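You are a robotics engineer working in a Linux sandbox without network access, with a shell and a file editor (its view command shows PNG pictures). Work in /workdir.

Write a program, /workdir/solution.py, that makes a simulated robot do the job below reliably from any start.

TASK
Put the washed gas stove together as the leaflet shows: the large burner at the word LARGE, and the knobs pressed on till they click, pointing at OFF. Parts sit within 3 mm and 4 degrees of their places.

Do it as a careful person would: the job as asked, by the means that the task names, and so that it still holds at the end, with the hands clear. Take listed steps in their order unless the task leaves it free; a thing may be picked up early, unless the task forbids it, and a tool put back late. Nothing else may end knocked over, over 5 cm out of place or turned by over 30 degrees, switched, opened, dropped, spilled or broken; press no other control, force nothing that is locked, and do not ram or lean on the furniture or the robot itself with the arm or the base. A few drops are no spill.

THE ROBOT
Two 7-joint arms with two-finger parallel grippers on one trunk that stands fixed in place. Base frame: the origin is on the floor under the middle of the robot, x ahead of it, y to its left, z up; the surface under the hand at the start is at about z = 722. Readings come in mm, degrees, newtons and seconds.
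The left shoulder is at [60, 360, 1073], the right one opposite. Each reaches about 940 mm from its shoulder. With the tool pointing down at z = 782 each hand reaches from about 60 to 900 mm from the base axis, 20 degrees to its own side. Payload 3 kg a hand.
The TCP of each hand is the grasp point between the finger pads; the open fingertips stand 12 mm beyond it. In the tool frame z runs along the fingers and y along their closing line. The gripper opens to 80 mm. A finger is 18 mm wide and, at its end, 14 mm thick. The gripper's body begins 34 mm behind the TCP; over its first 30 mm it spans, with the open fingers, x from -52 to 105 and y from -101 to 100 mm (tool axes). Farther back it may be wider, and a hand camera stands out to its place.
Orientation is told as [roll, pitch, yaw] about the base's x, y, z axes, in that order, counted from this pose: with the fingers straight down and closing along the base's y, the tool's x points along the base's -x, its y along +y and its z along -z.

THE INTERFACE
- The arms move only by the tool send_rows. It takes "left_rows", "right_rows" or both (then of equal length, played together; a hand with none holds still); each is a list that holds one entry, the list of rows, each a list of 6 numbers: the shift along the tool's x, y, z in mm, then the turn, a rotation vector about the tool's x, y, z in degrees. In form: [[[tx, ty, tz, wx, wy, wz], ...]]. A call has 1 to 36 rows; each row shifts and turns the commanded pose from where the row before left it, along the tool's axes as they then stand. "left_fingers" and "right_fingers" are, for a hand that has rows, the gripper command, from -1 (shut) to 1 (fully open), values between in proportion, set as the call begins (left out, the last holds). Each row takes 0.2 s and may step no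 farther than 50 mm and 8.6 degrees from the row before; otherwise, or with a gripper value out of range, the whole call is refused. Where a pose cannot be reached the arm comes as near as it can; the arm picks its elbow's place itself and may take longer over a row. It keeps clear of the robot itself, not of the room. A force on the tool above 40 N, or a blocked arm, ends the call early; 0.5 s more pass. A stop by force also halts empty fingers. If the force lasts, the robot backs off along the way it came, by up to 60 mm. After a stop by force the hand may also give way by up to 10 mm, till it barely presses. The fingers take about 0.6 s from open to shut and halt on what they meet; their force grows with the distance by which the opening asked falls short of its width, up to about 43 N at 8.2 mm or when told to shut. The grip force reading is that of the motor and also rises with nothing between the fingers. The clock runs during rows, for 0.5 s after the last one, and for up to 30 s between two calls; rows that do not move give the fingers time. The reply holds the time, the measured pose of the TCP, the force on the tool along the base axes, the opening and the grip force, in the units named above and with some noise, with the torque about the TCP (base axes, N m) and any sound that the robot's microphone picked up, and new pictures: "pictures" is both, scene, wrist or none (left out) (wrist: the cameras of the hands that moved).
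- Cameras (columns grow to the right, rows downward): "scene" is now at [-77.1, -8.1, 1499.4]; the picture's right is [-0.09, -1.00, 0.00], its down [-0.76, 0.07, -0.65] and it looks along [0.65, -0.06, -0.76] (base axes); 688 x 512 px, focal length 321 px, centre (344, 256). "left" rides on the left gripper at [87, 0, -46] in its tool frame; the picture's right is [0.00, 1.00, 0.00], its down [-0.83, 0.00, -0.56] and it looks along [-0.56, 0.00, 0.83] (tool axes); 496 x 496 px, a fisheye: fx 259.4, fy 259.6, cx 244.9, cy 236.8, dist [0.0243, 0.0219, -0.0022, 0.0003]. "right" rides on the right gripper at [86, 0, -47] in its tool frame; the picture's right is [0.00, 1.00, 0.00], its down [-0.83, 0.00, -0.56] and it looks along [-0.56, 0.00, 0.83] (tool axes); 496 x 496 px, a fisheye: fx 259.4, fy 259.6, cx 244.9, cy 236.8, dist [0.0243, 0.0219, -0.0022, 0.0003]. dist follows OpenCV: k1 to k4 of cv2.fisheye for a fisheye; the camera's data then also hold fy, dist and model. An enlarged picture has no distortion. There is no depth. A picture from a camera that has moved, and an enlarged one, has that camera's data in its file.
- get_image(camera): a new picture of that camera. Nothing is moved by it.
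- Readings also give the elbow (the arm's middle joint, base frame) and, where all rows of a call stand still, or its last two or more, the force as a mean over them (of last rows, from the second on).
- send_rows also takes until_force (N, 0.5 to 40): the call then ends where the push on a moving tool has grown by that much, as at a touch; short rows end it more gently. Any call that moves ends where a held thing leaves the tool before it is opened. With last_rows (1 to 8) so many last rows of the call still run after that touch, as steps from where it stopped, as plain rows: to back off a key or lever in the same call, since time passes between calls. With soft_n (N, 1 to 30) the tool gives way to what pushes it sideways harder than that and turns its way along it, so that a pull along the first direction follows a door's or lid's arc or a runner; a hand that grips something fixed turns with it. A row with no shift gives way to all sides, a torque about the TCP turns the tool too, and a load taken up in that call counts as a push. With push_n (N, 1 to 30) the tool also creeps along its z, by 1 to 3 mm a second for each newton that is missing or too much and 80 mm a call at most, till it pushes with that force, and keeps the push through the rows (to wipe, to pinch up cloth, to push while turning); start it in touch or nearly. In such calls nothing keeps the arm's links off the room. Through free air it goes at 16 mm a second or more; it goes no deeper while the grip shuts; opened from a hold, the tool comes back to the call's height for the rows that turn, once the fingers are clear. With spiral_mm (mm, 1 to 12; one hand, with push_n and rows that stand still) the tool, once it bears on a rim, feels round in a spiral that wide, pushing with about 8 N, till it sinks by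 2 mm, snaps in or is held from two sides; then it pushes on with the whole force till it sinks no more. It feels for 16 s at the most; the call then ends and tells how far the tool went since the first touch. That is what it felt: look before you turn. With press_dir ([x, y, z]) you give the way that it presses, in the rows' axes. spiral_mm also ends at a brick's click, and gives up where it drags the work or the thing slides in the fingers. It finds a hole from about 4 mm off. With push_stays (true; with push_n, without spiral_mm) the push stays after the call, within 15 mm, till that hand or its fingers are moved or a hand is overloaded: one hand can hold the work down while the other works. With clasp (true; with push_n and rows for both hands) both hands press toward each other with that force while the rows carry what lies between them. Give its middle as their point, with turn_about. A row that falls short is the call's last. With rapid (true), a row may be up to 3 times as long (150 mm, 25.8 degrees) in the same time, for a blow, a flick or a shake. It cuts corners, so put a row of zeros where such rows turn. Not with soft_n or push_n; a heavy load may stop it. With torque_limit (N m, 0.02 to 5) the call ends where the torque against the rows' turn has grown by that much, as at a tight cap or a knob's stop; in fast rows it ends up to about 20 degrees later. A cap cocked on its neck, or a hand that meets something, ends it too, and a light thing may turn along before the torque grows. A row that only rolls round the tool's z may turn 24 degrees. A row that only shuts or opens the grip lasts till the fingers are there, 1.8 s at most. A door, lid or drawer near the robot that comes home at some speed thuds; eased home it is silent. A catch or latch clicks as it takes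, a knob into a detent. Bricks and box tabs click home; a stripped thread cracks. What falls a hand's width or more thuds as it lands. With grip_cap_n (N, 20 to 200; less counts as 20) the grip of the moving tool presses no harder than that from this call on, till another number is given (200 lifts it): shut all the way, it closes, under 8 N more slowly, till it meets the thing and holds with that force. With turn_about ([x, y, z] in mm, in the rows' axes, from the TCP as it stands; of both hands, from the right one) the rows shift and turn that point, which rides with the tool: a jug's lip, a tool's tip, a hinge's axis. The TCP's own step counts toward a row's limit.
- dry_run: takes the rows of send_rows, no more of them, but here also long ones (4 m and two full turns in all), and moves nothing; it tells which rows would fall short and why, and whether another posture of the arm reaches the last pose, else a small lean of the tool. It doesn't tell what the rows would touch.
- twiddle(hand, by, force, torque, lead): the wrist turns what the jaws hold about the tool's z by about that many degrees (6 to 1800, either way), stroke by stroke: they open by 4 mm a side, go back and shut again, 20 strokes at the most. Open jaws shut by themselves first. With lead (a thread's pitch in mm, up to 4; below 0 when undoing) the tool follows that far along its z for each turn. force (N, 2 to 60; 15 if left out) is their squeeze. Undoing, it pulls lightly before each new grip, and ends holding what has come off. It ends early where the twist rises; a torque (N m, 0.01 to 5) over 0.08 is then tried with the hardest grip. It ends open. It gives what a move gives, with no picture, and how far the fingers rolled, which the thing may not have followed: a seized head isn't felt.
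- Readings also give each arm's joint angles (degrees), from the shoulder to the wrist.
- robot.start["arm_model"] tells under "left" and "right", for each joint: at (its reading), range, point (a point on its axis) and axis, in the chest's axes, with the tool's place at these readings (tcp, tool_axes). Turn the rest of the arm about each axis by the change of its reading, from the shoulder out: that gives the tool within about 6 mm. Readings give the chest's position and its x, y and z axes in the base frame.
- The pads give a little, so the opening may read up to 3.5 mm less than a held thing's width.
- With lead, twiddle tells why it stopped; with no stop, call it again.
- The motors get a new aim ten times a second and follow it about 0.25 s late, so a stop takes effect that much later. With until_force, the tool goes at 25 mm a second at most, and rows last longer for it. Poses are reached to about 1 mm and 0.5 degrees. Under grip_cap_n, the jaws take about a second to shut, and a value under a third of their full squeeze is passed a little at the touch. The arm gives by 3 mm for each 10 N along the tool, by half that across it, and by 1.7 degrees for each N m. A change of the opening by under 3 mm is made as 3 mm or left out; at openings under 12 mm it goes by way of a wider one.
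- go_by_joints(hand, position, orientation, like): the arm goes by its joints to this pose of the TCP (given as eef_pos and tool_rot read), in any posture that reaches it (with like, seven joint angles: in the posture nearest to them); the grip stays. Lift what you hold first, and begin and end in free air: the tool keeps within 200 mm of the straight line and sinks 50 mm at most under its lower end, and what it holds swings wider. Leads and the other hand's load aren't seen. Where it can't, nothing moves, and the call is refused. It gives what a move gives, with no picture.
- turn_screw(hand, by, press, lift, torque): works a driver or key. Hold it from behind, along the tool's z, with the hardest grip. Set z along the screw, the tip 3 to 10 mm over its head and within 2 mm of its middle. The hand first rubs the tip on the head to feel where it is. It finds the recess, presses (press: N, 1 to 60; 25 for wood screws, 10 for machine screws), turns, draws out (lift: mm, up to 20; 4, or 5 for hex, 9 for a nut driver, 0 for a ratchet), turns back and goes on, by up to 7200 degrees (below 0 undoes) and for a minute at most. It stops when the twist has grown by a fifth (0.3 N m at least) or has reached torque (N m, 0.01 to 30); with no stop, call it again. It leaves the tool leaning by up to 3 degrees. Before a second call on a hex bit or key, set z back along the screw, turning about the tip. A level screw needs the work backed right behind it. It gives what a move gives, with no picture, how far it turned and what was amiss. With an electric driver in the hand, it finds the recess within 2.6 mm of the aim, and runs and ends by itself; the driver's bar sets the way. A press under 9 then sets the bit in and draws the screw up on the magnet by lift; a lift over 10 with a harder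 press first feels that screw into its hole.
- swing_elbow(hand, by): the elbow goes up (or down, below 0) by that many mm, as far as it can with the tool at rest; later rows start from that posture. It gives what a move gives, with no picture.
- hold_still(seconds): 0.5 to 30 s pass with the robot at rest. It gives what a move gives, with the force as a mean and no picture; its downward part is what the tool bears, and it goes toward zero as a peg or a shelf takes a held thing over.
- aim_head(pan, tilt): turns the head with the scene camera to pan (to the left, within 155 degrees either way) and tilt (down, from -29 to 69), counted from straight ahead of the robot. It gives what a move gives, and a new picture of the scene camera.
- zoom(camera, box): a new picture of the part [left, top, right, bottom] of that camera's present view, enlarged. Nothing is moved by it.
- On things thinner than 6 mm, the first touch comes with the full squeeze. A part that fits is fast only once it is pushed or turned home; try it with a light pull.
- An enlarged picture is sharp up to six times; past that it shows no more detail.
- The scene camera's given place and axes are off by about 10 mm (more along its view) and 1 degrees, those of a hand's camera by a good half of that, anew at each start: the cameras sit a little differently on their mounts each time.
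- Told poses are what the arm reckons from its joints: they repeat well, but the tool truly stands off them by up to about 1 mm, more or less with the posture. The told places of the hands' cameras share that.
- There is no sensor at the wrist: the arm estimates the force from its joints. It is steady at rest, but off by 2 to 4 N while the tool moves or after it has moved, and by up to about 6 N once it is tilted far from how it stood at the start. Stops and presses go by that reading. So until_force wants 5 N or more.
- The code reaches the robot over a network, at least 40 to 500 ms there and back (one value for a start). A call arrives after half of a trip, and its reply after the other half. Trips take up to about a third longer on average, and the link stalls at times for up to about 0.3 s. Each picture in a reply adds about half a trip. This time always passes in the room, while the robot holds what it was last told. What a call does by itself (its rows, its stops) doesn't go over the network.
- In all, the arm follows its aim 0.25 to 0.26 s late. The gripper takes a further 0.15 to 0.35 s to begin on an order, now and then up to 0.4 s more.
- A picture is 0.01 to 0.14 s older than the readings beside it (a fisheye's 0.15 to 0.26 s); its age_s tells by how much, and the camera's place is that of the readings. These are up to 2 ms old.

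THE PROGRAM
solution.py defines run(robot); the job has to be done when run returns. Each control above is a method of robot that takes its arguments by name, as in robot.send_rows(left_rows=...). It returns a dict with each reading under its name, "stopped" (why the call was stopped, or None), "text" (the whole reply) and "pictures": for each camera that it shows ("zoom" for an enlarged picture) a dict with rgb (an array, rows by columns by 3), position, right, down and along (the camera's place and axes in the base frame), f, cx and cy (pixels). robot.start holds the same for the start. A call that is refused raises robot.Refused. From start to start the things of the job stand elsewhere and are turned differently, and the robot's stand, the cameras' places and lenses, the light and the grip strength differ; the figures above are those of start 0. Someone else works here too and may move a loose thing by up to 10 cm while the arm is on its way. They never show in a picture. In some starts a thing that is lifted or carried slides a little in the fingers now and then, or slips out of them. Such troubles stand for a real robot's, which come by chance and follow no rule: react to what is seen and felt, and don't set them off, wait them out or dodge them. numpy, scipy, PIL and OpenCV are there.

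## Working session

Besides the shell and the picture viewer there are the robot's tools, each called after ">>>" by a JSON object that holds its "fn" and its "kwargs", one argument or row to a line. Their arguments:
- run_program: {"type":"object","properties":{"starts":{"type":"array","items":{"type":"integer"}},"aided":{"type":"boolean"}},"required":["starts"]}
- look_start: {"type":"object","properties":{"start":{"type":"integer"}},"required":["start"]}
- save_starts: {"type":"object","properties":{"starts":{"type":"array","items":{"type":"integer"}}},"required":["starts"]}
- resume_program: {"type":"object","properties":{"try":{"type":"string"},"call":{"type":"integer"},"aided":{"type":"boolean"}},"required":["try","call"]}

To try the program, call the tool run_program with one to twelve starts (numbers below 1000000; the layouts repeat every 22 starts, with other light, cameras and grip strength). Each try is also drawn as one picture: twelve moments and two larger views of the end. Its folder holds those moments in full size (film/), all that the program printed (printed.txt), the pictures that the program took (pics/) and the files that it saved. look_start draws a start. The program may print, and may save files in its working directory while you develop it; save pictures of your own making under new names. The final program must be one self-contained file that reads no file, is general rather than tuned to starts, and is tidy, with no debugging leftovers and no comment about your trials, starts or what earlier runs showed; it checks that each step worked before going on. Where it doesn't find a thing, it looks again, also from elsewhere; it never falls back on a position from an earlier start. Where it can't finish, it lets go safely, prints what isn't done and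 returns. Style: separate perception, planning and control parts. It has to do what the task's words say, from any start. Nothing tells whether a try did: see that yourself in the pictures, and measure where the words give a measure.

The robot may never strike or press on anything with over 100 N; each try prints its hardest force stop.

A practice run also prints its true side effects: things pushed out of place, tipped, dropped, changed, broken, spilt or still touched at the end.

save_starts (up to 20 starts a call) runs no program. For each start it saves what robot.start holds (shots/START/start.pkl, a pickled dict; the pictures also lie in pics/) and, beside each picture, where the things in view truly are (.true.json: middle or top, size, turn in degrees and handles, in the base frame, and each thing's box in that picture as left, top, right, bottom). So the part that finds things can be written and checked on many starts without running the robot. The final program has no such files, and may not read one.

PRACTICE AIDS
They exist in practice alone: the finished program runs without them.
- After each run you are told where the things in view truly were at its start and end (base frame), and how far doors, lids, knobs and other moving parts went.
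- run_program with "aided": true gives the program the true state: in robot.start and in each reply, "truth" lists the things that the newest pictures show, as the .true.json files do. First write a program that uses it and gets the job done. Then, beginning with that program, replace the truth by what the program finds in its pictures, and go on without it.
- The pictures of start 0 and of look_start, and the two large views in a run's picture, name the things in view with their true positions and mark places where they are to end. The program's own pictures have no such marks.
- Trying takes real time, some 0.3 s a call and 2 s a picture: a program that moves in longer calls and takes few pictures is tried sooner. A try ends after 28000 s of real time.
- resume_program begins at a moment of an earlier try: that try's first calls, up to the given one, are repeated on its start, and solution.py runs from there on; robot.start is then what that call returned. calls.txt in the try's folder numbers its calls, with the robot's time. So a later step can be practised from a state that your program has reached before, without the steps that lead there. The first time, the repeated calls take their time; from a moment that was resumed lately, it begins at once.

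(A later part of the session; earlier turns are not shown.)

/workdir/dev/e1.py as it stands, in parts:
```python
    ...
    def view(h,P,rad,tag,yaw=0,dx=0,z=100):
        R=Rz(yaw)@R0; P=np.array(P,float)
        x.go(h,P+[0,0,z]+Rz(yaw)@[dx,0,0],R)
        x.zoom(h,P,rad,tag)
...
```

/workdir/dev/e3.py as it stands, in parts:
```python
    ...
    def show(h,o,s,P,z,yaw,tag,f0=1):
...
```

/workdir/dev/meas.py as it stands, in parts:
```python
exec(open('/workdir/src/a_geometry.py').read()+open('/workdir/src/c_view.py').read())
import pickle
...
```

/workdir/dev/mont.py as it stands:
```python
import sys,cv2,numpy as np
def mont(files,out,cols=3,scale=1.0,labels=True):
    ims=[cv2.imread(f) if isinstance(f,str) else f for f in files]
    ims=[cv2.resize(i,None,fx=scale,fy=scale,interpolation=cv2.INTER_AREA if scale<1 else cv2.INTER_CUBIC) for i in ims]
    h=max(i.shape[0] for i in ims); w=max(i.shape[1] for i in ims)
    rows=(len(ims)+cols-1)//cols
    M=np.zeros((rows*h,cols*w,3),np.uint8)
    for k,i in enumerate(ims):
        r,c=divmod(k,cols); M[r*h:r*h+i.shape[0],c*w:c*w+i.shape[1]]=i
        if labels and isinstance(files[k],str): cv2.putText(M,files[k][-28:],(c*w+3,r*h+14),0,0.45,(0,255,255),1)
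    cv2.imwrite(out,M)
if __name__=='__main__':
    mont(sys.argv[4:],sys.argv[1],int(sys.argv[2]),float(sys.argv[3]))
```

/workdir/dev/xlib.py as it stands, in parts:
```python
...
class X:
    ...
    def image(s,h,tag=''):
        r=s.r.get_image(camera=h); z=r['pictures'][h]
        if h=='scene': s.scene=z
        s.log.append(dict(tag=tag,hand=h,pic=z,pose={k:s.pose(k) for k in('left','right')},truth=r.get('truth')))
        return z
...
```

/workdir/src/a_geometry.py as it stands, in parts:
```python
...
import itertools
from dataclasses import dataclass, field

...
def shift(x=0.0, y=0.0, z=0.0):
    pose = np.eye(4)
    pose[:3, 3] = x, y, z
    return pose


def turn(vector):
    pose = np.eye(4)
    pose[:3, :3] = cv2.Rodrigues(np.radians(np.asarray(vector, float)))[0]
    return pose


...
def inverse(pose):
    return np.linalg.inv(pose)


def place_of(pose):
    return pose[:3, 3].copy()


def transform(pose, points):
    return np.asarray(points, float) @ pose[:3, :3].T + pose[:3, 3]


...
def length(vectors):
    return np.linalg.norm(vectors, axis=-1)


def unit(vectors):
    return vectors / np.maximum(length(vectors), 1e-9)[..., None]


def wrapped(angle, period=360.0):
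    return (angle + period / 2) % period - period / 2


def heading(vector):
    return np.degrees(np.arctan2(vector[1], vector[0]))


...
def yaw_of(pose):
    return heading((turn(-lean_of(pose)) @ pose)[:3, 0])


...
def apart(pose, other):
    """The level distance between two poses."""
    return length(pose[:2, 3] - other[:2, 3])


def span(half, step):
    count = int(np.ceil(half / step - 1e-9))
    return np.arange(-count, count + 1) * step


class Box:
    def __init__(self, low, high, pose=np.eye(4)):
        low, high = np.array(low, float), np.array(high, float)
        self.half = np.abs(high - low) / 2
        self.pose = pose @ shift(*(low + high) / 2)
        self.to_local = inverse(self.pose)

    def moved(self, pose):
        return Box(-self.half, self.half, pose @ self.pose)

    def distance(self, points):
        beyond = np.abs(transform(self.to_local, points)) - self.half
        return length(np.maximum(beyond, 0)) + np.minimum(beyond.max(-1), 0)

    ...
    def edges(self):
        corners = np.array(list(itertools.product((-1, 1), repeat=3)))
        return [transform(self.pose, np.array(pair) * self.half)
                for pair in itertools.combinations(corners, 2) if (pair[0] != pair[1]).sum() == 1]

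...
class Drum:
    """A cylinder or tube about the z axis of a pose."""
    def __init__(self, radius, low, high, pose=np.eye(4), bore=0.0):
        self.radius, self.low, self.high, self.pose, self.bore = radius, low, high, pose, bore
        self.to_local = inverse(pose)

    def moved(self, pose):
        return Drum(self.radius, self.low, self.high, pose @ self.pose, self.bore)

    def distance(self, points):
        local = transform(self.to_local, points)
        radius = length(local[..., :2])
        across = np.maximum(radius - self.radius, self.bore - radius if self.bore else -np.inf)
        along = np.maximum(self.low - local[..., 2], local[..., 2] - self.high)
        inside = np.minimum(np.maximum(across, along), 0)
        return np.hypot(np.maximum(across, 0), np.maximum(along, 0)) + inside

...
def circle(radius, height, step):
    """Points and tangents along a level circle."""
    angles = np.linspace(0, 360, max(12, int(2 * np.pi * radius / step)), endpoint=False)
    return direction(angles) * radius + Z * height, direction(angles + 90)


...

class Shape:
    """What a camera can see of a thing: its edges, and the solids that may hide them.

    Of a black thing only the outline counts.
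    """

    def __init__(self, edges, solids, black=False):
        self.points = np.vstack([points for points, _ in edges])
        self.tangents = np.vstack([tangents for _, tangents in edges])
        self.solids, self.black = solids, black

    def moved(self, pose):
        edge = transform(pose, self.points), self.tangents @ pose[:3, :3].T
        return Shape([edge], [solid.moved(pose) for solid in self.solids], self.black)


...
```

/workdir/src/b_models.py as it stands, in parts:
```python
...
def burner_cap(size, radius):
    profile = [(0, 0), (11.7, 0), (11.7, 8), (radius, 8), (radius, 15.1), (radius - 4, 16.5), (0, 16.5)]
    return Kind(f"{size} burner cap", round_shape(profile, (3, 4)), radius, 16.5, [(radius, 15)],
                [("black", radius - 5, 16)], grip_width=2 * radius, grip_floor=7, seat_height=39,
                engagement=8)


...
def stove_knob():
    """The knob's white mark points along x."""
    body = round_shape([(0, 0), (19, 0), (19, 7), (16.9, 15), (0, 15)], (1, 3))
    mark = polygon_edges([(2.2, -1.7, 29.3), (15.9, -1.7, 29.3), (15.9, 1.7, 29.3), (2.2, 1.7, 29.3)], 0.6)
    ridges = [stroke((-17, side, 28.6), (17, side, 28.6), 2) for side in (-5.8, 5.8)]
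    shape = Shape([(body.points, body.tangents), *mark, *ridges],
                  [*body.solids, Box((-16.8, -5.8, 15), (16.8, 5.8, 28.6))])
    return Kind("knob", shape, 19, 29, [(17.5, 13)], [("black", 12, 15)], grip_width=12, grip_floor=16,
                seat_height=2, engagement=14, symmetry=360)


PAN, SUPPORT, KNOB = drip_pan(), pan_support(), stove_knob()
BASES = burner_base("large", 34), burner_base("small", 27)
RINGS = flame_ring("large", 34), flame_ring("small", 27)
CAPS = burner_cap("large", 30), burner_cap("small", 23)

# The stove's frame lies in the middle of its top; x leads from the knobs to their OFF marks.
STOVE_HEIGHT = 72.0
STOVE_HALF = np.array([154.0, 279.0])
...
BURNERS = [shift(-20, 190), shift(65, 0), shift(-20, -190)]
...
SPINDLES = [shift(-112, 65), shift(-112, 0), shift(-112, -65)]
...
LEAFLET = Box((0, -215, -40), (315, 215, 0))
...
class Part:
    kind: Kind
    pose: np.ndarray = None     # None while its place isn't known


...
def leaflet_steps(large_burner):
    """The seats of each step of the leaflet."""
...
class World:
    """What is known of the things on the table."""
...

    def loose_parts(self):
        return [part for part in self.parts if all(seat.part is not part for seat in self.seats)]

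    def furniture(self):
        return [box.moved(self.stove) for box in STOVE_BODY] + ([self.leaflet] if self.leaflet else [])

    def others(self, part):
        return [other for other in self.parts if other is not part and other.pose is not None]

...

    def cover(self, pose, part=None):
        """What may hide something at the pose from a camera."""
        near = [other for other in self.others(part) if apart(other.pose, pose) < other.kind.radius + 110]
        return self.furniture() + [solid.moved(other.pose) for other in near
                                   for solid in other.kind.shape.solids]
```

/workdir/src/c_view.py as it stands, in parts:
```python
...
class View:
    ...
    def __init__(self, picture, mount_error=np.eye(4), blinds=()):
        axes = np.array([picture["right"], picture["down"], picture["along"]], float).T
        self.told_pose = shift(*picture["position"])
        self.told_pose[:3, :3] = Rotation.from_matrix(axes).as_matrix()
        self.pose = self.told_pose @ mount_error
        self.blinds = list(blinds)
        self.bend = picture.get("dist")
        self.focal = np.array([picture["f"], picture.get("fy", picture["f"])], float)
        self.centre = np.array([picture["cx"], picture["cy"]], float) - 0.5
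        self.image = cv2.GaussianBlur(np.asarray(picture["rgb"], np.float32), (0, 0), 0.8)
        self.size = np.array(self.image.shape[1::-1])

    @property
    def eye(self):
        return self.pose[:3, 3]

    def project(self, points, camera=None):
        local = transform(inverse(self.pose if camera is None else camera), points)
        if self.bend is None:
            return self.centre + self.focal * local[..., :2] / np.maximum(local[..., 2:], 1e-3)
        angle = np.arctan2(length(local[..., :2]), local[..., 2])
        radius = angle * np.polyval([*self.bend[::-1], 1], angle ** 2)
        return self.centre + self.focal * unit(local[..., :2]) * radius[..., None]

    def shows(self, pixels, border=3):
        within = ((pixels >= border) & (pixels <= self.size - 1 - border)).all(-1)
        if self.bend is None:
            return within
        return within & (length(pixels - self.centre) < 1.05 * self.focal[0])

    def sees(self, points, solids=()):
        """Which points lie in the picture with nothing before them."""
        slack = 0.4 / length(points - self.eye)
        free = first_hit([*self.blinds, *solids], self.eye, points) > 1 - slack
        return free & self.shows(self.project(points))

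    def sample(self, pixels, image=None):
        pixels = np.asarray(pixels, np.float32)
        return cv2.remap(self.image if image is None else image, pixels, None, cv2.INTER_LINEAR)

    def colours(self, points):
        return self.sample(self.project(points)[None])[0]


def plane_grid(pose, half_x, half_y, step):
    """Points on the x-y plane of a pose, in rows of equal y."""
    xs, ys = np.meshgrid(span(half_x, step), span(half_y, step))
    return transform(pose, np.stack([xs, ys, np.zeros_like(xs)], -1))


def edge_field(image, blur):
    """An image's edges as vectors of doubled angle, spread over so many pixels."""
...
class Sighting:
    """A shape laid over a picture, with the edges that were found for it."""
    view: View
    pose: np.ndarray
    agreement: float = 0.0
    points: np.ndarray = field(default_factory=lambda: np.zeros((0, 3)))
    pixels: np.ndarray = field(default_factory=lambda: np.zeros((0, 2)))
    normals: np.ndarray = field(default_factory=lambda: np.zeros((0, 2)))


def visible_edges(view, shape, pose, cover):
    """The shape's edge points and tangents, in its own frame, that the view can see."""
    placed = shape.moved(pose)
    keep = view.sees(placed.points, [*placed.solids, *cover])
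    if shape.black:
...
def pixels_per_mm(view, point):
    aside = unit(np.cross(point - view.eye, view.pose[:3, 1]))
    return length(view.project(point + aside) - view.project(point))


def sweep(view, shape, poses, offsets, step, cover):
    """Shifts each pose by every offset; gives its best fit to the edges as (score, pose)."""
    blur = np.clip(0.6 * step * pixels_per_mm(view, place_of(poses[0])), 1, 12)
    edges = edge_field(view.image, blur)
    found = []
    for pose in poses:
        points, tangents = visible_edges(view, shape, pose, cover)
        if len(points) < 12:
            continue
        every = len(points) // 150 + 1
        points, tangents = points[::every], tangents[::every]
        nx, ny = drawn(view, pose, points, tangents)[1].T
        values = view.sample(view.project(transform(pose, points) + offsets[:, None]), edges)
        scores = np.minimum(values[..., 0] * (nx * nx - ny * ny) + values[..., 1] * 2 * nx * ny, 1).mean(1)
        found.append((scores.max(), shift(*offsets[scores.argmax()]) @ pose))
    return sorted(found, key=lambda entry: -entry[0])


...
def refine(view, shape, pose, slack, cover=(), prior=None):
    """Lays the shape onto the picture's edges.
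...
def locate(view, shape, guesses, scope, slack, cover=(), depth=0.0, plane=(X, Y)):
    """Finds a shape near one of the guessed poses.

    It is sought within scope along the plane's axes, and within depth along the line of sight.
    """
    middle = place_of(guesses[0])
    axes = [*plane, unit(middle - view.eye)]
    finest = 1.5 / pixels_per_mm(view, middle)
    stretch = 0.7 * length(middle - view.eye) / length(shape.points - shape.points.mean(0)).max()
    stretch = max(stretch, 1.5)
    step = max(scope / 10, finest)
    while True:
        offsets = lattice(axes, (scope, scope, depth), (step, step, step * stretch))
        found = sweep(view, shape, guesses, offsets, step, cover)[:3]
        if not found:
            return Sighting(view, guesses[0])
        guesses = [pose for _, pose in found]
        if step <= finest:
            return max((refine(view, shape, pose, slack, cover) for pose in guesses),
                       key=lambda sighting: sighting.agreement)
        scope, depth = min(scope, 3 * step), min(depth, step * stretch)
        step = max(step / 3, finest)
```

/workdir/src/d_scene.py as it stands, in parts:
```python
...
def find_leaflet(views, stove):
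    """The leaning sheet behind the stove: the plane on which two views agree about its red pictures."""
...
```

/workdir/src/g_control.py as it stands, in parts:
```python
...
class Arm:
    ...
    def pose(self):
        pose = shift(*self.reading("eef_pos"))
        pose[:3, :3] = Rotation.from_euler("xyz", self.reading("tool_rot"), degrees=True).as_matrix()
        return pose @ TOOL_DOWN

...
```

```bash
cd /workdir && cat > dev/lib.py <<'EOF'
import glob,pickle,sys,time
exec(''.join(open(f).read() for f in sorted(glob.glob('/workdir/src/*.py'))))
from mont import mont
np.set_printoptions(suppress=True,precision=2,linewidth=170,legacy='1.25')
def dec(o):
    if isinstance(o,dict):
        if '__c' in o:
            x=object.__new__(globals()[o['__c']]); x.__dict__.update({k:(v.astype(np.float32) if k=='image' else dec(v)) for k,v in o.items() if k!='__c'}); return x
        return {k:dec(v) for k,v in o.items()}
    if isinstance(o,list): return [dec(v) for v in o]
    return o
def load(f): return dec(pickle.load(open(f,'rb')))
def bgr(v): return (255*(np.clip(v.image[...,::-1],0,255)/255.)**.75).astype(np.uint8).copy()
def overlay(v,shape,pose,cover=(),im=None,col=(0,255,0)):
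    im=bgr(v) if im is None else im
    p,t=visible_edges(v,shape,pose,cover)
    for u in v.project(transform(pose,p)): cv2.circle(im,(int(round(u[0]*16)),int(round(u[1]*16))),8,col,-1,cv2.LINE_AA,4)
    return im
EOF
cd dev && python - <<'EOF'
from lib import *
ims=[]
for s in (15,2):
    d=load(f'/workdir/runs/013_start{s}/survey.pkl'); ims+=[bgr(v) for v in d['views']]
mont(ims,'m0.png',4,0.8)
for f in sorted(glob.glob('/workdir/runs/01[23]*/survey.pkl')):
    d=load(f); t=time.time(); L=find_leaflet([d['views'][0],d['views'][3]],d['stove'])
    if L is None: print(f,None); continue
    p=inverse(d['stove'])@L.pose@inverse(LEAFLET.pose); print(f[14:26],place_of(p),heading(p[:3,1])-90,time.time()-t)
EOF
```

```text
012_start0/s [340.  90. -72.] 0.0 1.2383787631988525
013_start1/s [326.57 -44.97 -72.  ] 2.0 1.2508327960968018
013_start13/ [319.48  14.99 -72.  ] 2.0 1.1433672904968262
013_start14/ [336.05  29.98 -72.  ] -2.0 1.2334949970245361
013_start15/ [340. -21. -72.] 0.0 1.3547961711883545
013_start2/s [338.95  29.98 -72.  ] 2.0 1.4269442558288574
013_start8/s [330.  51. -72.] 0.0 1.4635465145111084
```

View /workdir/dev/m0.png

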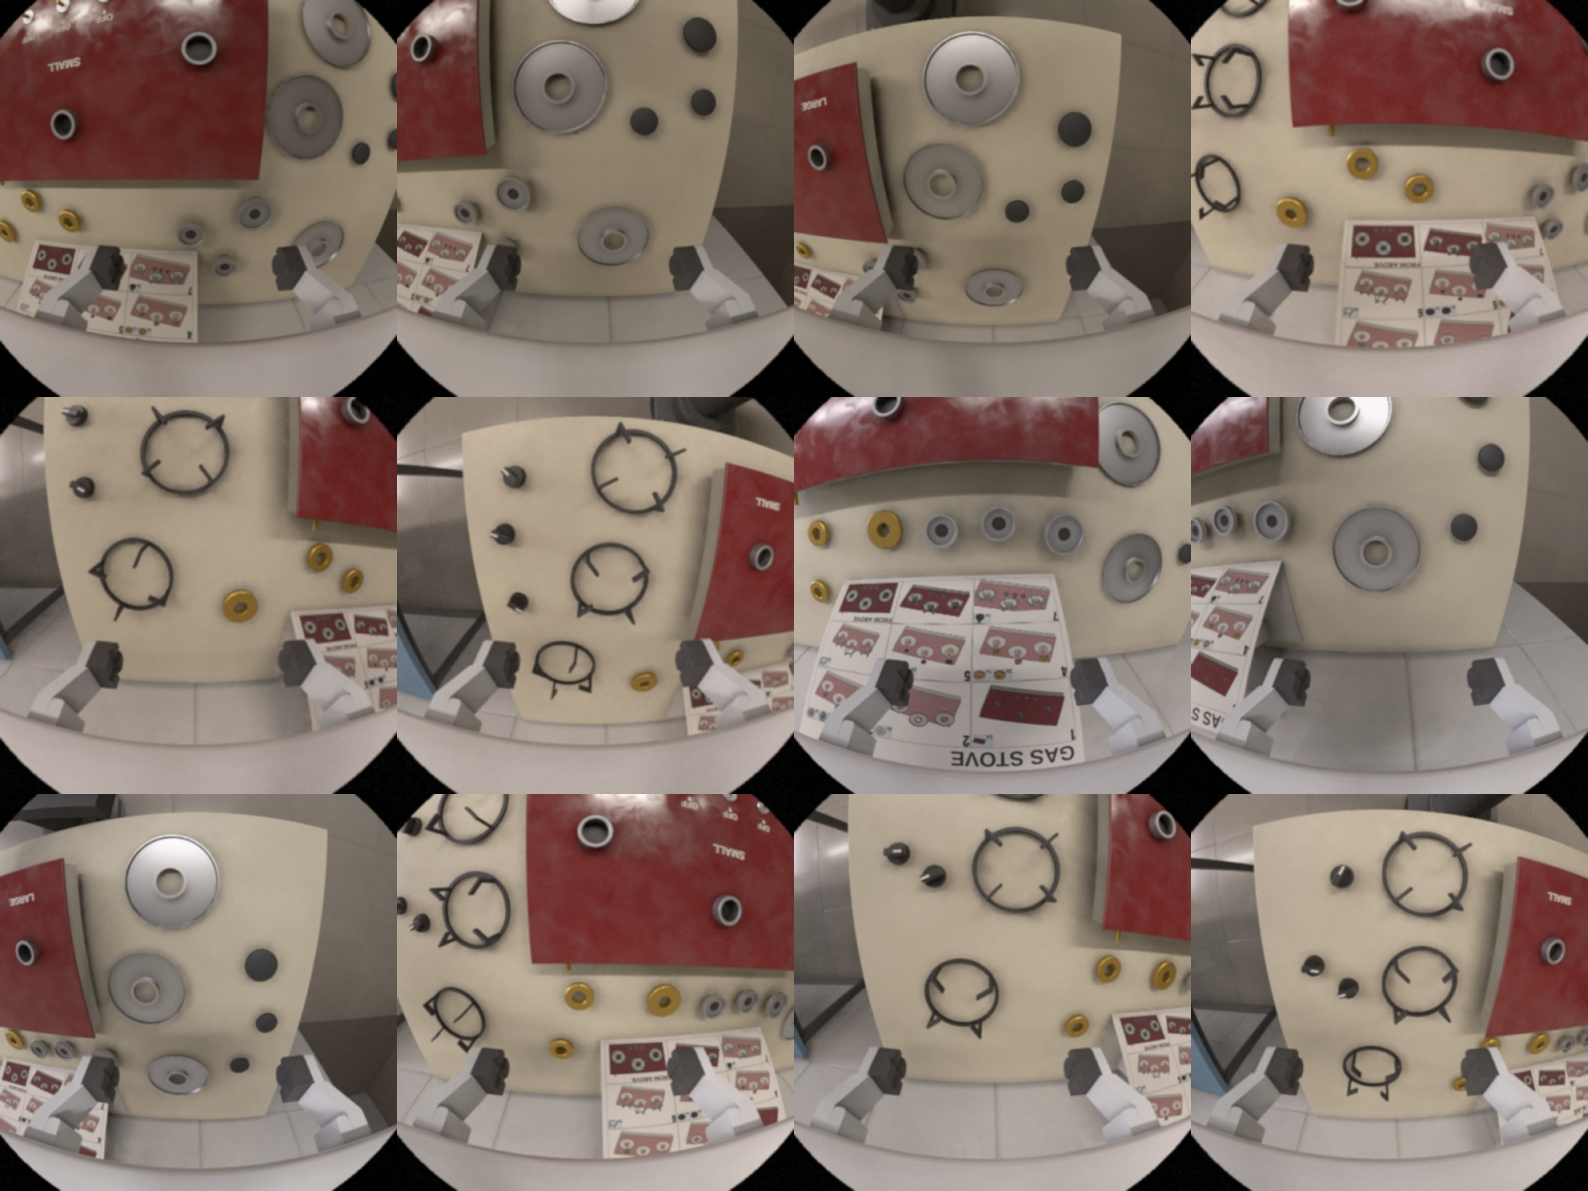

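```bash
cd /workdir && cat >> src/d_scene.py <<'EOF'
def coloured_like(view, kind, pose):
    """Whether the upper faces of a part at this pose show the colours of its kind."""
    light = np.percentile(view.image[::4, ::4], 75)
    for colour, radius, height in kind.colours:
        points = transform(pose, circle(radius, height, 8)[0])
        red, green, blue = np.median(view.colours(points), axis=0)
        yellow, bright = (green - blue) / (green + blue + 10), (red + green + blue) / (3 * light)
        grey = yellow < 0.2 and red < 1.6 * green + 10
        if not {"brass": yellow > 0.2, "black": grey and bright < 0.62, "steel": grey and bright > 0.35}[colour]:
            return False
    return True


def circle_votes(edges, radius):
    """How well a circle of that many pixels about each pixel runs along edges."""
    xs, ys = np.meshgrid(span(radius + 2, 1), span(radius + 2, 1))
    weights = np.exp(-(np.hypot(xs, ys) - radius) ** 2)
    doubled = np.exp(2j * np.arctan2(ys, xs)) * weights / weights.sum()
    return cv2.filter2D(edges[..., 0], -1, doubled.real) + cv2.filter2D(edges[..., 1], -1, doubled.imag)


def spot_circles(view, kinds, floor):
    """The places on a level floor at which the view shows the circles of each kind."""
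    height = view.eye[2] - floor
    step = np.clip(height / 180, 1, 2)
    grid = plane_grid(shift(*view.eye[:2], floor), 240 * step, 240 * step, step)
    fields = {}
    for kind in kinds:
        votes = 0
        for radius, level in kind.circles:
            if level not in fields:
                pixels = view.project(grid + Z * level)
                fields[level] = edge_field(view.sample(pixels), 1.0) * view.shows(pixels)[..., None]
            votes = votes + circle_votes(fields[level], radius / step) / len(kind.circles)
        peaks = (votes > 0.22) & (votes == cv2.dilate(votes, np.ones((15, 15))))
        for place in grid[peaks][np.argsort(-votes[peaks])[:8]]:
            yield kind, place


def turned_copies(kind, pose):
    return [pose @ turn(Z * yaw) for yaw in np.arange(0, kind.symmetry or 1, 6)]


def shown_share(view, kind, pose, cover):
    return view.sees(transform(pose, circle(kind.radius, kind.circles[0][1], 6)[0]), cover).mean()


def fit_standing(view, kind, guesses, scope, cover):
    """Fits a part that stands upright near one of the guessed poses."""
    slack = (10, 10, 0, 0, 0, 10 * bool(kind.symmetry))
    seen = locate(view, kind.shape, guesses, scope, slack, cover)
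    if shown_share(view, kind, seen.pose, cover) < 0.55 or not coloured_like(view, kind, seen.pose):
        seen.agreement = 0.0
    return seen


EOF
cd dev && cat > det.py <<'EOF'
from lib import *
KINDS=[PAN,SUPPORT,KNOB,*BASES,*RINGS,*CAPS]
rows=[]
for f in sorted(glob.glob('/workdir/runs/01[23]*/survey.pkl')):
    d=load(f); W=World(d['stove']); W.leaflet=find_leaflet([d['views'][0],d['views'][3]],d['stove']); t=time.time()
    for vi,v in enumerate(d['views']):
        for kind,place in spot_circles(v,KINDS,W.table):
            pose=shift(*place); cover=W.furniture()
            if shown_share(v,kind,pose,cover)<0.55: continue
            col=coloured_like(v,kind,pose)
            tr=min(d['truth'],key=lambda t:length(np.array(t['centre'][:2])-place[:2])); e=length(np.array(tr['centre'][:2])-place[:2])
            ok=e<8 and tr['name'].endswith(kind.name)
            if not col:
                if ok: print('colour reject',f[14:26],vi,kind.name,[ (np.median(v.colours(transform(pose,circle(r,h,8)[0])),0)/np.percentile(v.image[::4,::4],75)) for c,r,h in kind.colours])
                continue
            s=fit_standing(v,kind,turned_copies(kind,pose),3,cover)
            e=length(np.array(tr['centre'][:2])-s.pose[:2,3])
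            if kind is KNOB and e>30 and transform(inverse(W.stove),place)[1]<-480: ok=2
            rows.append((kind.name,int(ok),s.agreement,pixels_per_mm(v,place),e,tr['name'],f[14:26],vi))
    print(f,time.time()-t)
pickle.dump(rows,open('det.pkl','wb'))
for k in KINDS:
    T=[r for r in rows if r[0]==k.name and r[1]]; F=sorted([r for r in rows if r[0]==k.name and not r[1]],key=lambda r:-r[2])
    print(k.name,len(T),np.percentile([r[2] for r in T],[0,10,50,90]),'err',np.percentile([r[4] for r in T if r[1]==1],[50,90,100]),'false',len(F),[(round(r[2],2),round(r[3],2),int(r[4]),r[5][:1]+r[5][-4:]) for r in F[:5]])
EOF
python det.py
```

```text
/workdir/runs/012_start0/survey.pkl 15.57401156425476
/workdir/runs/013_start1/survey.pkl 14.900118827819824
/workdir/runs/013_start13/survey.pkl 16.290682792663574
/workdir/runs/013_start14/survey.pkl 15.259004354476929
/workdir/runs/013_start15/survey.pkl 16.095781803131104
/workdir/runs/013_start2/survey.pkl 15.227736234664917
/workdir/runs/013_start8/survey.pkl 14.551462650299072
drip pan 47 [0.56 0.64 0.72 0.79] err [0.77 1.71 3.74] false 206 [(0.61, 0.66, 0, 'd pan'), (0.47, 0.57, 17, 'sbase'), (0.45, 0.44, 27, 'sbase'), (0.44, 0.43, 27, 'sbase'), (0.43, 0.45, 24, 'sbase')]
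pan support 43 [0.65 0.89 0.95 0.98] err [1.12 2.05 5.14] false 22 [(0.97, 0.66, 2, 'pport'), (0.96, 0.56, 2, 'pport'), (0.95, 0.57, 1, 'pport'), (0.94, 0.53, 3, 'pport'), (0.83, 0.68, 1, 'pport')]
knob 37 [0.43 0.48 0.76 0.84] err [0.88 4.51 8.04] false 96 [(0.72, 0.42, 24, 'sbase'), (0.72, 0.43, 20, 'sbase'), (0.68, 0.45, 21, 'sbase'), (0.66, 0.51, 6, 'd pan'), (0.65, 0.43, 22, 'sbase')]
large burner base 19 [0.54 0.64 0.75 0.81] err [0.66 1.76 3.95] false 84 [(0.52, 0.47, 1, 'sbase'), (0.51, 0.43, 3, 'sbase'), (0.51, 0.7, 0, 'sbase'), (0.49, 0.56, 0, 'sbase'), (0.49, 0.72, 0, 'sbase')]
small burner base 49 [0.47 0.6  0.72 0.8 ] err [1.2  2.75 5.37] false 65 [(0.64, 0.58, 1, 'lbase'), (0.62, 0.71, 0, 'lbase'), (0.58, 0.67, 0, 'lbase'), (0.58, 0.55, 1, 'lbase'), (0.56, 0.67, 2, 'lbase')]
large flame ring 27 [0.62 0.66 0.74 0.8 ] err [1.22 2.72 6.37] false 47 [(0.61, 0.45, 24, 'lring'), (0.59, 0.74, 1, 'sring'), (0.56, 0.68, 1, 'sring'), (0.56, 0.58, 1, 'sring'), (0.54, 0.62, 2, 'sring')]
small flame ring 45 [0.55 0.69 0.74 0.81] err [1.32 2.74 4.32] false 29 [(0.5, 0.71, 1, 'lring'), (0.5, 0.45, 23, 'lring'), (0.48, 0.6, 0, 'lring'), (0.45, 0.54, 3, 'lring'), (0.45, 0.44, 1, 'lring')]
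large burner cap 9 [0.79 0.81 0.85 0.92] err [0.86 1.73 1.98] false 80 [(0.92, 0.57, 17, 'lbase'), (0.78, 0.62, 11, 'lbase'), (0.75, 0.66, 10, 'lbase'), (0.74, 0.61, 12, 'lbase'), (0.74, 0.74, 3, 'd pan')]
small burner cap 29 [0.76 0.79 0.88 0.97] err [1.44 1.95 2.7 ] false 133 [(0.91, 0.6, 13, 'sbase'), (0.9, 0.6, 15, 'sbase'), (0.9, 0.61, 15, 'sbase'), (0.89, 0.58, 14, 'sbase'), (0.83, 0.54, 21, 'sbase')]
```

```bash
cd /workdir && python - <<'EOF'
p='src/d_scene.py'; s=open(p).read()
s=s.replace('''        for place in grid[peaks][np.argsort(-votes[peaks])[:8]]:
            yield kind, place
''','''        yield from ((vote, kind, place) for vote, place in zip(votes[peaks], grid[peaks]))
''')
open(p,'w').write(s)
EOF
cd dev && cat > det.py <<'EOF'
from lib import *
KINDS=[PAN,SUPPORT,KNOB,*BASES,*RINGS,*CAPS]
rows=[]
for f in sorted(glob.glob('/workdir/runs/01[23]*/survey.pkl')):
    d=load(f); W=World(d['stove']); W.leaflet=find_leaflet([d['views'][0],d['views'][3]],d['stove']); t=time.time()
    for vi,v in enumerate(d['views']):
        light=np.percentile(v.image[::4,::4],75)
        for vote,kind,place in spot_circles(v,KINDS,W.table):
            pose=shift(*place); cover=W.furniture()
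            if shown_share(v,kind,pose,cover)<0.55 or pixels_per_mm(v,place)<0.5: continue
            tr=min(d['truth'],key=lambda t:length(np.array(t['centre'][:2])-place[:2])); e=length(np.array(tr['centre'][:2])-place[:2])
            ok=e<10 and tr['name'].endswith(kind.name)
            if kind is KNOB and e>30 and transform(inverse(W.stove),place)[1]<-480 and coloured_like(v,kind,pose): ok=2
            cs=[np.median(v.colours(transform(pose,circle(r,h,8)[0])),0) for c,r,h in kind.colours]; sur=np.median(v.colours(transform(pose,circle(kind.radius+12,kind.circles[0][1],8)[0])),0)
            rows.append((kind.name,int(ok),vote,pixels_per_mm(v,place),e,tr['name'],f[14:26],vi,[c.mean()/light for c in cs]+[cs[0].mean()/sur.mean(),(cs[-1][1]-cs[-1][2])/(cs[-1][1]+cs[-1][2]+10)],coloured_like(v,kind,pose)))
print(time.time()-t)
for k in KINDS:
    T=[r for r in rows if r[0]==k.name and r[1]]; F=sorted([r for r in rows if r[0]==k.name and not r[1] and r[9]],key=lambda r:-r[2])
    print(k.name,len(T),np.percentile([r[2] for r in T],[0,10,50,90]),'err',np.percentile([r[4] for r in T if r[1]==1],[50,90,100]),'col',*np.percentile([r[8] for r in T],[0,50,100],axis=0).T)
    print('      false',len(F),[(round(float(r[2]),2),int(r[4]),r[5][:1]+r[5][-4:],np.array(r[8]).round(2).tolist()) for r in F[:3]])
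EOF
python det.py | sed 's/0000[0-9]*//g; s/9999[0-9]*/9/g'
```

```text
6.9682722091674805
drip pan 44 [0.39 0.59 0.79 0.9 ] err [1.57 3.17 8.12] col [0.49 0.73 1.3 ] [0.58 0.9  2.08] [-0.01  0.03  0.06]
      false 282 [(0.48, 3, 'sbase', [0.949, 1.11, 0.079]), (0.42, 1, 's cap', [0.93, 1.009, 0.09]), (0.42, 6, 'sbase', [0.68, 1.159, 0.07])]
pan support 44 [0.44 0.5  0.63 0.68] err [1.57 4.59 8.98] col [0.17 0.24 0.41] [0.2  0.29 0.47] [-0.01  0.03  0.1 ]
      false 21 [(0.58, 11, 'pport', [0.36, 0.4, 0.079]), (0.55, 12, 'pport', [0.349, 0.389, 0.079]), (0.53, 11, 'pport', [0.259, 0.28, 0.019])]
knob 103 [0.22 0.23 0.29 0.62] err [5.26 7.   7.07] col [0.11 0.32 0.62] [0.12 0.44 2.1 ] [-0.01  0.04  0.13]
      false 312 [(0.75, 10, 'd pan', [0.55, 0.529, 0.07]), (0.75, 4, 'd pan', [0.55, 0.819, 0.07]), (0.73, 8, 'd pan', [0.62, 0.689, 0.1])]
large burner base 18 [0.52 0.6  0.72 0.78] err [0.92 1.78 2.76] col [0.15 0.22 0.28] [0.46 0.63 0.86] [0.21 0.3  0.34] [0.   0.03 0.05]
      false 92 [(0.58, 6, 'd pan', [0.589, 0.469, 0.819, 0.07]), (0.56, 7, 'd pan', [0.62, 0.49, 0.85, 0.07]), (0.55, 10, 'd pan', [0.62, 0.509, 0.819, 0.05])]
small burner base 38 [0.38 0.55 0.67 0.75] err [1.31 2.22 3.07] col [0.16 0.21 0.35] [0.43 0.58 0.84] [0.21 0.28 0.69] [-0.01  0.03  0.05]
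      false 72 [(0.72, 8, 'd pan', [0.589, 0.479, 0.839, 0.059]), (0.7, 0, 'lbase', [0.219, 0.66, 0.36, 0.0]), (0.69, 0, 'lbase', [0.239, 0.69, 0.36, 0.019])]
large flame ring 21 [0.49 0.61 0.76 0.79] err [1.3  2.49 3.27] col [0.31 0.47 0.66] [0.44 0.57 1.22] [0.38 0.43 0.47]
      false 51 [(0.58, 2, 'sring', [0.579, 0.55, 0.4]), (0.57, 1, 'sring', [0.449, 0.509, 0.43]), (0.57, 2, 'sring', [0.54, 0.54, 0.409])]
small flame ring 41 [0.62 0.68 0.73 0.79] err [1.37 2.79 3.95] col [0.36 0.49 0.7 ] [0.46 0.56 0.72] [0.32 0.41 0.47]
      false 36 [(0.49, 2, 'lring', [0.589, 0.639, 0.43]), (0.48, 2, 'lring', [0.529, 0.68, 0.419]), (0.46, 0, 'lring', [0.469, 0.629, 0.43])]
large burner cap 9 [0.78 0.8  0.84 0.87] err [1.73 2.93 4.31] col [0.23 0.25 0.28] [0.27 0.28 0.33] [-0.02  0.01  0.04]
      false 162 [(0.87, 11, 'lbase', [0.529, 0.779, 0.05]), (0.86, 11, 'lbase', [0.61, 0.75, 0.039]), (0.85, 10, 'lbase', [0.62, 0.91, 0.029])]
small burner cap 29 [0.59 0.7  0.82 0.87] err [1.91 4.57 6.93] col [0.2  0.24 0.29] [0.25 0.28 0.31] [-0.01  0.02  0.05]
      false 322 [(0.94, 1, 'd pan', [0.479, 0.769, 0.079]), (0.89, 1, 'd pan', [0.479, 0.69, 0.079]), (0.89, 2, 'd pan', [0.46, 0.509, 0.07])]
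```

```bash
cd /workdir && python - <<'EOF'
p='src/d_scene.py'; s=open(p).read()
s=s[:s.index('def coloured_like')]+'''def coloured_like(view, kind, pose):
    """Whether the upper faces of a part at this pose show the colours of its kind."""
    for colour, radius, height in kind.colours:
        red, green, blue = np.median(view.colours(transform(pose, circle(radius, height, 8)[0])), axis=0)
        yellow, bright = (green - blue) / (green + blue + 10), (red + green + blue) / (3 * view.light)
        grey = yellow < 0.22 and red < 1.5 * green + 10
        tests = {"brass": yellow > 0.22, "black": grey and bright < 0.44, "steel": grey and bright > 0.3}
        if not tests[colour]:
            return False
    return True


def circle_votes(edges, radius):
    """How well a circle of that many pixels about each pixel runs along edges."""
    xs, ys = np.meshgrid(span(radius + 2, 1), span(radius + 2, 1))
    weights = np.exp(-(np.hypot(xs, ys) - radius) ** 2)
    doubled = np.exp(2j * np.arctan2(ys, xs)) * weights / weights.sum()
    return cv2.filter2D(edges[..., 0], -1, doubled.real) + cv2.filter2D(edges[..., 1], -1, doubled.imag)


def spot_circles(view, floor):
    """Each kind with the poses on a level floor at which the view shows its circles."""
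    step = np.clip((view.eye[2] - floor) / 180, 1.2, 2)
    grid = plane_grid(shift(*view.eye[:2], floor), 220 * step, 220 * step, step)
    fields = {}
    for kind in KINDS:
        votes = 0
        for radius, level in kind.circles:
            if level not in fields:
                pixels = view.project(grid + Z * level)
                fields[level] = edge_field(view.sample(pixels), 1.0) * view.shows(pixels)[..., None]
            votes = votes + circle_votes(fields[level], radius / step) / len(kind.circles)
        for place in grid[(votes > 0.3) & (votes == cv2.dilate(votes, np.ones((15, 15))))]:
            yield kind, shift(*place)


def shown_share(view, kind, pose, cover):
    return view.sees(transform(pose, circle(*kind.circles[0], 6)[0]), cover).mean()


def spot_parts(view, world):
    """The loose parts that stand upright in the view, as (merit, kind, pose)."""
    seated = [seat.part for seat in world.seats if seat.part]
    for floor in (world.table, world.stove[2, 3]):
        for kind, pose in spot_circles(view, floor):
            cover = world.furniture()
            if (abs(world.floor_under(place_of(pose)) - floor) > 1 or crowded(kind, pose, seated)
                    or pixels_per_mm(view, place_of(pose)) < 0.45 or shown_share(view, kind, pose, cover) < 0.5
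                    or not coloured_like(view, kind, pose)):
                continue
            guesses = [pose @ turn(Z * yaw) for yaw in np.arange(0, kind.symmetry or 1, 10)]
            seen = locate(view, kind.shape, guesses, 4, (10, 10, 0, 0, 0, 10 * bool(kind.symmetry)), cover)
            if seen.convincing:
                sharpness = min(pixels_per_mm(view, place_of(pose)), 1)
                yield seen.agreement + seen.clarity + sharpness + 0.1 * len(kind.circles), kind, seen.pose


def crowded(kind, pose, parts):
    """Whether a part at this pose would run into one of these."""
    points = transform(pose, kind.skin)
    return any(solid.moved(part.pose).distance(points).min() < -2 or apart(pose, part.pose) < 12
               for part in parts if apart(pose, part.pose) < kind.radius + part.kind.radius
               for solid in part.kind.solids)


def in_plain_sight(view, world, part):
    steep = unit(view.eye - place_of(part.pose))[2] > 0.6
    return steep and shown_share(view, part.kind, part.pose, world.cover(part.pose, part)) > 0.7


def take_stock(views, world):
    """Brings the places of the loose parts up to date; gives those that the views show."""
    found = []
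    for _, kind, pose in sorted((entry for view in views for entry in spot_parts(view, world)),
                                key=lambda entry: -entry[0]):
        if not crowded(kind, pose, found):
            found.append(Part(kind, pose))
    unseen, seen = world.loose_parts(), []
    for part in unseen:
        part.lost = part.lost or any(in_plain_sight(view, world, part) for view in views)
    for moved in (False, True):
        for thing in list(found):
            alike = [part for part in unseen if part.kind is thing.kind
                     and (part.lost if moved else part.pose is not None and apart(part.pose, thing.pose) < 15)]
            if alike:
                part = min(alike, key=lambda one: np.inf if one.pose is None else apart(one.pose, thing.pose))
                part.pose, part.lost = thing.pose, False
                found.remove(thing)
                unseen.remove(part)
                seen.append(part)
    return seen


'''
open(p,'w').write(s)

p='src/c_view.py'; s=open(p).read()
s=s.replace('''        self.size = np.array(self.image.shape[1::-1])
''','''        self.size = np.array(self.image.shape[1::-1])
        self.light = np.percentile(self.image[::4, ::4], 75)
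        self.edge_fields = {}
''')
s=s.replace('''    def colours(self, points):''','''    def edges(self, blur):
        blur = round(2 * blur) / 2
        if blur not in self.edge_fields:
            self.edge_fields[blur] = edge_field(self.image, blur)
        return self.edge_fields[blur]

    def colours(self, points):''')
s=s.replace('''    blur = np.clip(0.6 * step * pixels_per_mm(view, place_of(poses[0])), 1, 12)
    edges = edge_field(view.image, blur)
''','''    edges = view.edges(np.clip(0.6 * step * pixels_per_mm(view, place_of(poses[0])), 1, 12))
''')
s=s.replace('''    normals: np.ndarray = field(default_factory=lambda: np.zeros((0, 2)))
''','''    normals: np.ndarray = field(default_factory=lambda: np.zeros((0, 2)))
    clarity: float = 0.0        # how strong the picture's edges are along the shape's

    @property
    def convincing(self):
        return self.agreement > 0.42 and self.clarity > 0.25
''').replace("    agreement: float = 0.0\n","    agreement: float = 0.0      # the share of the shape's edge points that met an edge\n")
s=s.replace('''            return max((refine(view, shape, pose, slack, cover) for pose in guesses),
                       key=lambda sighting: sighting.agreement)''','''            sightings = [replace(refine(view, shape, pose, slack, cover), clarity=score) for score, pose in found]
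            return max(sightings, key=lambda seen: seen.agreement + seen.clarity / 2)''')
open(p,'w').write(s)

p='src/a_geometry.py'; s=open(p).read()
s=s.replace("import dataclass, field","import dataclass, field, replace")
open(p,'w').write(s)

p='src/b_models.py'; s=open(p).read()
s=s.replace('''CAPS = burner_cap("large", 30), burner_cap("small", 23)
''','''CAPS = burner_cap("large", 30), burner_cap("small", 23)
KINDS = PAN, *BASES, *RINGS, *CAPS, SUPPORT, KNOB
''')
s=s.replace("[(17.5, 13)]","[(18.3, 9)]").replace("grip_floor=7, seat_height=39","grip_floor=7.5, seat_height=39")
s=s.replace('''    pose: np.ndarray = None     # None while its place isn't known
''','''    pose: np.ndarray = None     # where it was last known to be
    lost: bool = True
''')
s=s.replace('''    def loose_parts(self):''','''    def floor_under(self, place):
        on_stove = (np.abs(transform(inverse(self.stove), place)[:2]) < STOVE_HALF).all()
        return self.stove[2, 3] if on_stove else self.table

    def loose_parts(self):''')
open(p,'w').write(s)
p='dev/lib.py'; s=open(p).read()
s=s.replace("if k!='__c'}); return x","if k!='__c'})\n            if o['__c']=='View': x.light=np.percentile(x.image[::4,::4],75); x.edge_fields={}\n            return x")
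open(p,'w').write(s)
EOF
cd dev && cat > det.py <<'EOF'
from lib import *
for f in sorted(glob.glob('/workdir/runs/01[23]*/survey.pkl')):
    d=load(f); W=World(d['stove']); W.leaflet=find_leaflet([d['views'][0],d['views'][3]],d['stove']); t=time.time()
    W.seats=sum(leaflet_steps(0),[]); W.parts=[Part(s.kind) for s in W.seats]
    allc=[]; sp=spot_parts
    def spy(v,w):
        for e in sp(v,w): allc.append(e); yield e
    take_stock.__globals__['spot_parts']=spy
    seen=take_stock(d['views'],W); take_stock.__globals__['spot_parts']=sp
    out=[]
    for tr in d['truth']:
        c=np.array(tr['centre'][:2]); ps=[p for p in seen if tr['name'].endswith(p.kind.name)]
        p=min(ps,key=lambda p:length(p.pose[:2,3]-c)) if ps else None
        if p is None or length(p.pose[:2,3]-c)>5: out.append(('MISS',tr['name'])); continue
        near=[e for e in allc if length(e[2][:2,3]-c)<25]
        mg=max(e[0] for e in near if e[1] is p.kind)-max([e[0] for e in near if e[1] is not p.kind]+[0])
        if mg<0.3: out.append((tr['name'],'margin',round(mg,2)))
        if p.kind.symmetry: out.append(round(wrapped(yaw_of(p.pose)-tr['yaw']-(45 if p.kind is SUPPORT else 90),p.kind.symmetry)))
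    stray=[(e[1].name,round(e[0],2),transform(inverse(W.stove),place_of(e[2])).round()) for e in allc if not crowded(e[1],e[2],seen)]
    print(f[14:26],len(seen),len(allc),round(time.time()-t,1),out,stray[:4])
EOF
python det.py
```

```text
012_start0/s 18 78 10.9 [1, ('drip pan', 'margin', 0.28), 0, 0, 0] [('knob', 1.94, array([59., -8.,  0.])), ('knob', 1.8, array([-22., 190.,  -0.])), ('knob', 1.54, array([ 115., -513.,  -72.])), ('knob', 1.56, array([ 236., -484.,  -72.]))]
013_start1/s 18 81 11.6 [0, 0, 1, 1] [('small burner cap', 1.97, array([-10., 189.,   0.])), ('knob', 2.0, array([-20., 188.,   0.])), ('knob', 1.71, array([-18., 186.,   0.])), ('knob', 1.48, array([ 256., -568.,  -72.]))]
013_start13/ 18 77 10.7 [0, 0, 0, ('MISS', 'stove knob')] [('small burner cap', 1.56, array([-243.,  252.,  -72.])), ('knob', 1.55, array([-243.,  209.,  -72.])), ('knob', 1.74, array([-24., 190.,   0.])), ('knob', 1.42, array([ 318., -545.,  -72.]))]
013_start14/ 18 70 11.3 [0, -1, 0, 0] [('small burner cap', 2.02, array([-18., 189.,  -0.])), ('knob', 1.8, array([67., -6.,  0.])), ('knob', 1.91, array([-20., 187.,  -0.])), ('knob', 1.71, array([-12., 213.,  -0.]))]
013_start15/ 18 59 10.9 [0, 0, 0, -3] [('knob', 2.09, array([-21., 189.,  -0.])), ('knob', 1.86, array([-17., 192.,  -0.])), ('knob', 1.9, array([63.,  5.,  0.])), ('knob', 1.82, array([ -17., -189.,    0.]))]
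013_start2/s 18 80 13.1 [0, 0, 0, -2] [('knob', 2.17, array([69.,  0.,  0.])), ('knob', 1.82, array([84.,  5.,  0.])), ('pan support', 1.75, array([ 99., 376., -72.])), ('knob', 1.75, array([-17., 189.,  -0.]))]
013_start8/s 18 71 11.9 [1, 0, 0, 0] [('knob', 1.97, array([57., -7.,  0.])), ('pan support', 1.8, array([ 77., 378., -72.])), ('knob', 1.79, array([-16., 192.,   0.])), ('knob', 1.37, array([ 393., -539.,  -72.]))]
```

```bash
cd /workdir && python - <<'EOF'
p='src/d_scene.py'; s=open(p).read()
a=s.index('def spot_parts'); b=s.index('def in_plain_sight')
s=s[:a]+'''def spot_parts(view, world):
    """The loose parts that stand upright in the view, as (merit, kind, pose)."""
    fixed, cover = world.obstacles(*world.loose_parts()), world.furniture()
    for floor in (world.table, world.stove[2, 3]):
        for kind, pose in spot_circles(view, floor):
            sharpness = min(pixels_per_mm(view, place_of(pose)), 1)
            if (abs(world.floor_under(place_of(pose)) - floor) > 1 or sharpness < 0.5
                    or shown_share(view, kind, pose, cover) < 0.5 or not coloured_like(view, kind, pose)
                    or clearance(transform(pose, kind.skin), fixed) < -2):
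                continue
            guesses = [pose @ turn(Z * yaw) for yaw in np.arange(0, kind.symmetry or 1, 10)]
            seen = locate(view, kind.shape, guesses, 4, (10, 10, 0, 0, 0, 10 * bool(kind.symmetry)), cover)
            if seen.convincing:
                yield seen.agreement + seen.clarity + sharpness + 0.1 * len(kind.circles), kind, seen.pose


def overlap(part, other):
    return (apart(part.pose, other.pose) < 15
            or clearance(transform(part.pose, part.kind.skin), other.solids()) < -2)


'''+s[b:]
s=s.replace("if not crowded(kind, pose, found):","if not any(overlap(Part(kind, pose), thing) for thing in found):")
open(p,'w').write(s)

p='src/a_geometry.py'; s=open(p).read()
s=s.replace('''class Shape:''','''def clearance(points, solids, ample=40.0):
    """The least distance from the points to the solids, up to an ample one."""
    middle = points.mean(0)
    reach = length(points - middle).max() + ample
    return min([ample, *(solid.distance(points).min() for solid in solids
                         if length(solid.pose[:3, 3] - middle) < reach + solid.size)])


class Shape:''')
s=s.replace('''        self.to_local = inverse(self.pose)

    def moved(self, pose):
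        return Box(''','''        self.to_local = inverse(self.pose)
        self.size = length(self.half)

    def moved(self, pose):
        return Box(''')
s=s.replace('''        self.to_local = inverse(pose)

    def moved(self, pose):
        return Drum(''','''        self.to_local = inverse(pose)
        self.size = np.hypot(radius, max(-low, high))

    def moved(self, pose):
        return Drum(''')
open(p,'w').write(s)

p='src/b_models.py'; s=open(p).read()
s=s.replace('''    lost: bool = True
''','''    lost: bool = True

    def solids(self):
        return [solid.moved(self.pose) for solid in self.kind.solids]
''')
a=s.index('    def others(self'); b=s.index('    def cover(self')
s=s[:a]+'''    def others(self, *parts):
        return [other for other in self.parts if other not in parts and other.pose is not None]

    def obstacles(self, *parts):
        """Everything on the table but the given parts."""
        fittings = [Drum(21, 0, 16, self.stove @ pose) for pose in BURNERS]
        fittings += [Drum(12, 0, 16, self.stove @ pose) for pose in SPINDLES]
        return self.furniture() + fittings + [solid for other in self.others(*parts) for solid in other.solids()]

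'''+s[b:]
open(p,'w').write(s)
EOF
cd dev && sed -i 's/if not crowded(e\[1\],e\[2\],seen)/if not any(overlap(Part(e[1],e[2]),p) for p in seen)/; s/out.append((.MISS.,tr\[.name.\]))/out.append(("MISS",tr["name"],c,[place_of(p.pose) for p in ps]))/' det.py && python det.py
```

```text
012_start0/s 18 71 11.4 [1, ('drip pan', 'margin', 0.28), 0, 0, 0] [('knob', 1.54, array([ 115., -513.,  -72.])), ('knob', 1.56, array([ 236., -484.,  -72.])), ('large burner cap', 1.58, array([ -14., -195.,    0.]))]
013_start1/s 18 64 11.4 [0, 0, 1, 1] [('knob', 1.75, array([  25., -388.,  -72.])), ('knob', 1.48, array([ 326., -438.,  -72.]))]
013_start13/ 18 68 11.1 [0, 0, 0, -2] [('small burner cap', 1.56, array([-243.,  252.,  -72.])), ('knob', 1.55, array([-243.,  209.,  -72.])), ('knob', 1.42, array([ 318., -545.,  -72.])), ('large burner cap', 1.56, array([ -29., -192.,   -0.]))]
013_start14/ 18 64 11.6 [0, -1, 0, 0] [('knob', 1.44, array([ 371., -506.,  -72.])), ('knob', 1.62, array([-265., -331.,  -72.]))]
013_start15/ 18 51 10.7 [0, 0, 0, -3] []
013_start2/s 18 67 11.8 [0, 0, 0, -2] [('knob', 1.38, array([ 275., -569.,  -72.])), ('knob', 1.7, array([-244., -418.,  -72.]))]
013_start8/s 18 62 11.7 [1, 0, 0, 0] [('knob', 1.59, array([ 123., -478.,  -72.])), ('small burner cap', 2.37, array([59.,  3.,  0.]))]
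```

```bash
cd /workdir && sed -i 's/Drum(21, 0, 16, self.stove/Drum(21, -16, 16, self.stove/; s/Drum(12, 0, 16, self.stove/Drum(12, -16, 16, self.stove/' src/b_models.py && cd dev && cat > det2.py <<'EOF'
from lib import *
T={};F={}
G=take_stock.__globals__; lo=locate; rec={}
def spy(*a,**k):
    s=lo(*a,**k); rec[id(s.pose)]=s; return s
G['locate']=spy
for f in sorted(glob.glob('/workdir/runs/01[23]*/survey.pkl')):
    d=load(f); W=World(d['stove']); W.leaflet=find_leaflet([d['views'][0],d['views'][3]],d['stove']); t=time.time()
    W.seats=sum(leaflet_steps(0),[]); W.parts=[Part(s.kind) for s in W.seats]
    allc=[]; sp=spot_parts
    def spy2(v,w):
        for e in sp(v,w): allc.append(e); yield e
    G['spot_parts']=spy2
    seen=take_stock(d['views'],W); G['spot_parts']=sp
    for m,k,p in allc:
        s=rec[id(p)]; o=[q for q in seen if overlap(Part(k,p),q)]
        if not o: F.setdefault(k.name,[]).append((s.agreement,s.clarity))
        elif o[0].kind is k and apart(o[0].pose,p)<6: T.setdefault(k.name,[]).append((s.agreement,s.clarity))
for k in T: print(k,*np.percentile(T[k],[0,10,50],axis=0).T,'stray',*np.array(F.get(k,[])))
EOF
python det2.py
```

```text
drip pan [0.56 0.62 0.71] [0.42 0.53 0.66] stray
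large burner base [0.54 0.67 0.76] [0.57 0.59 0.66] stray
small burner base [0.53 0.64 0.76] [0.52 0.57 0.65] stray
large flame ring [0.63 0.69 0.75] [0.59 0.65 0.67] stray
small flame ring [0.55 0.69 0.74] [0.59 0.63 0.67] stray
large burner cap [0.79 0.81 0.86] [0.75 0.77 0.8 ] stray
small burner cap [0.76 0.79 0.88] [0.7  0.75 0.79] stray [0.43 0.34]
pan support [0.64 0.89 0.95] [0.42 0.55 0.66] stray
knob [0.52 0.72 0.8 ] [0.32 0.54 0.59] stray [0.53 0.32] [0.54 0.35] [0.5 0.5] [0.45 0.37] [0.53 0.25] [0.47 0.33] [0.48 0.35] [0.45 0.33] [0.46 0.33] [0.54 0.27] [0.55 0.34]
```

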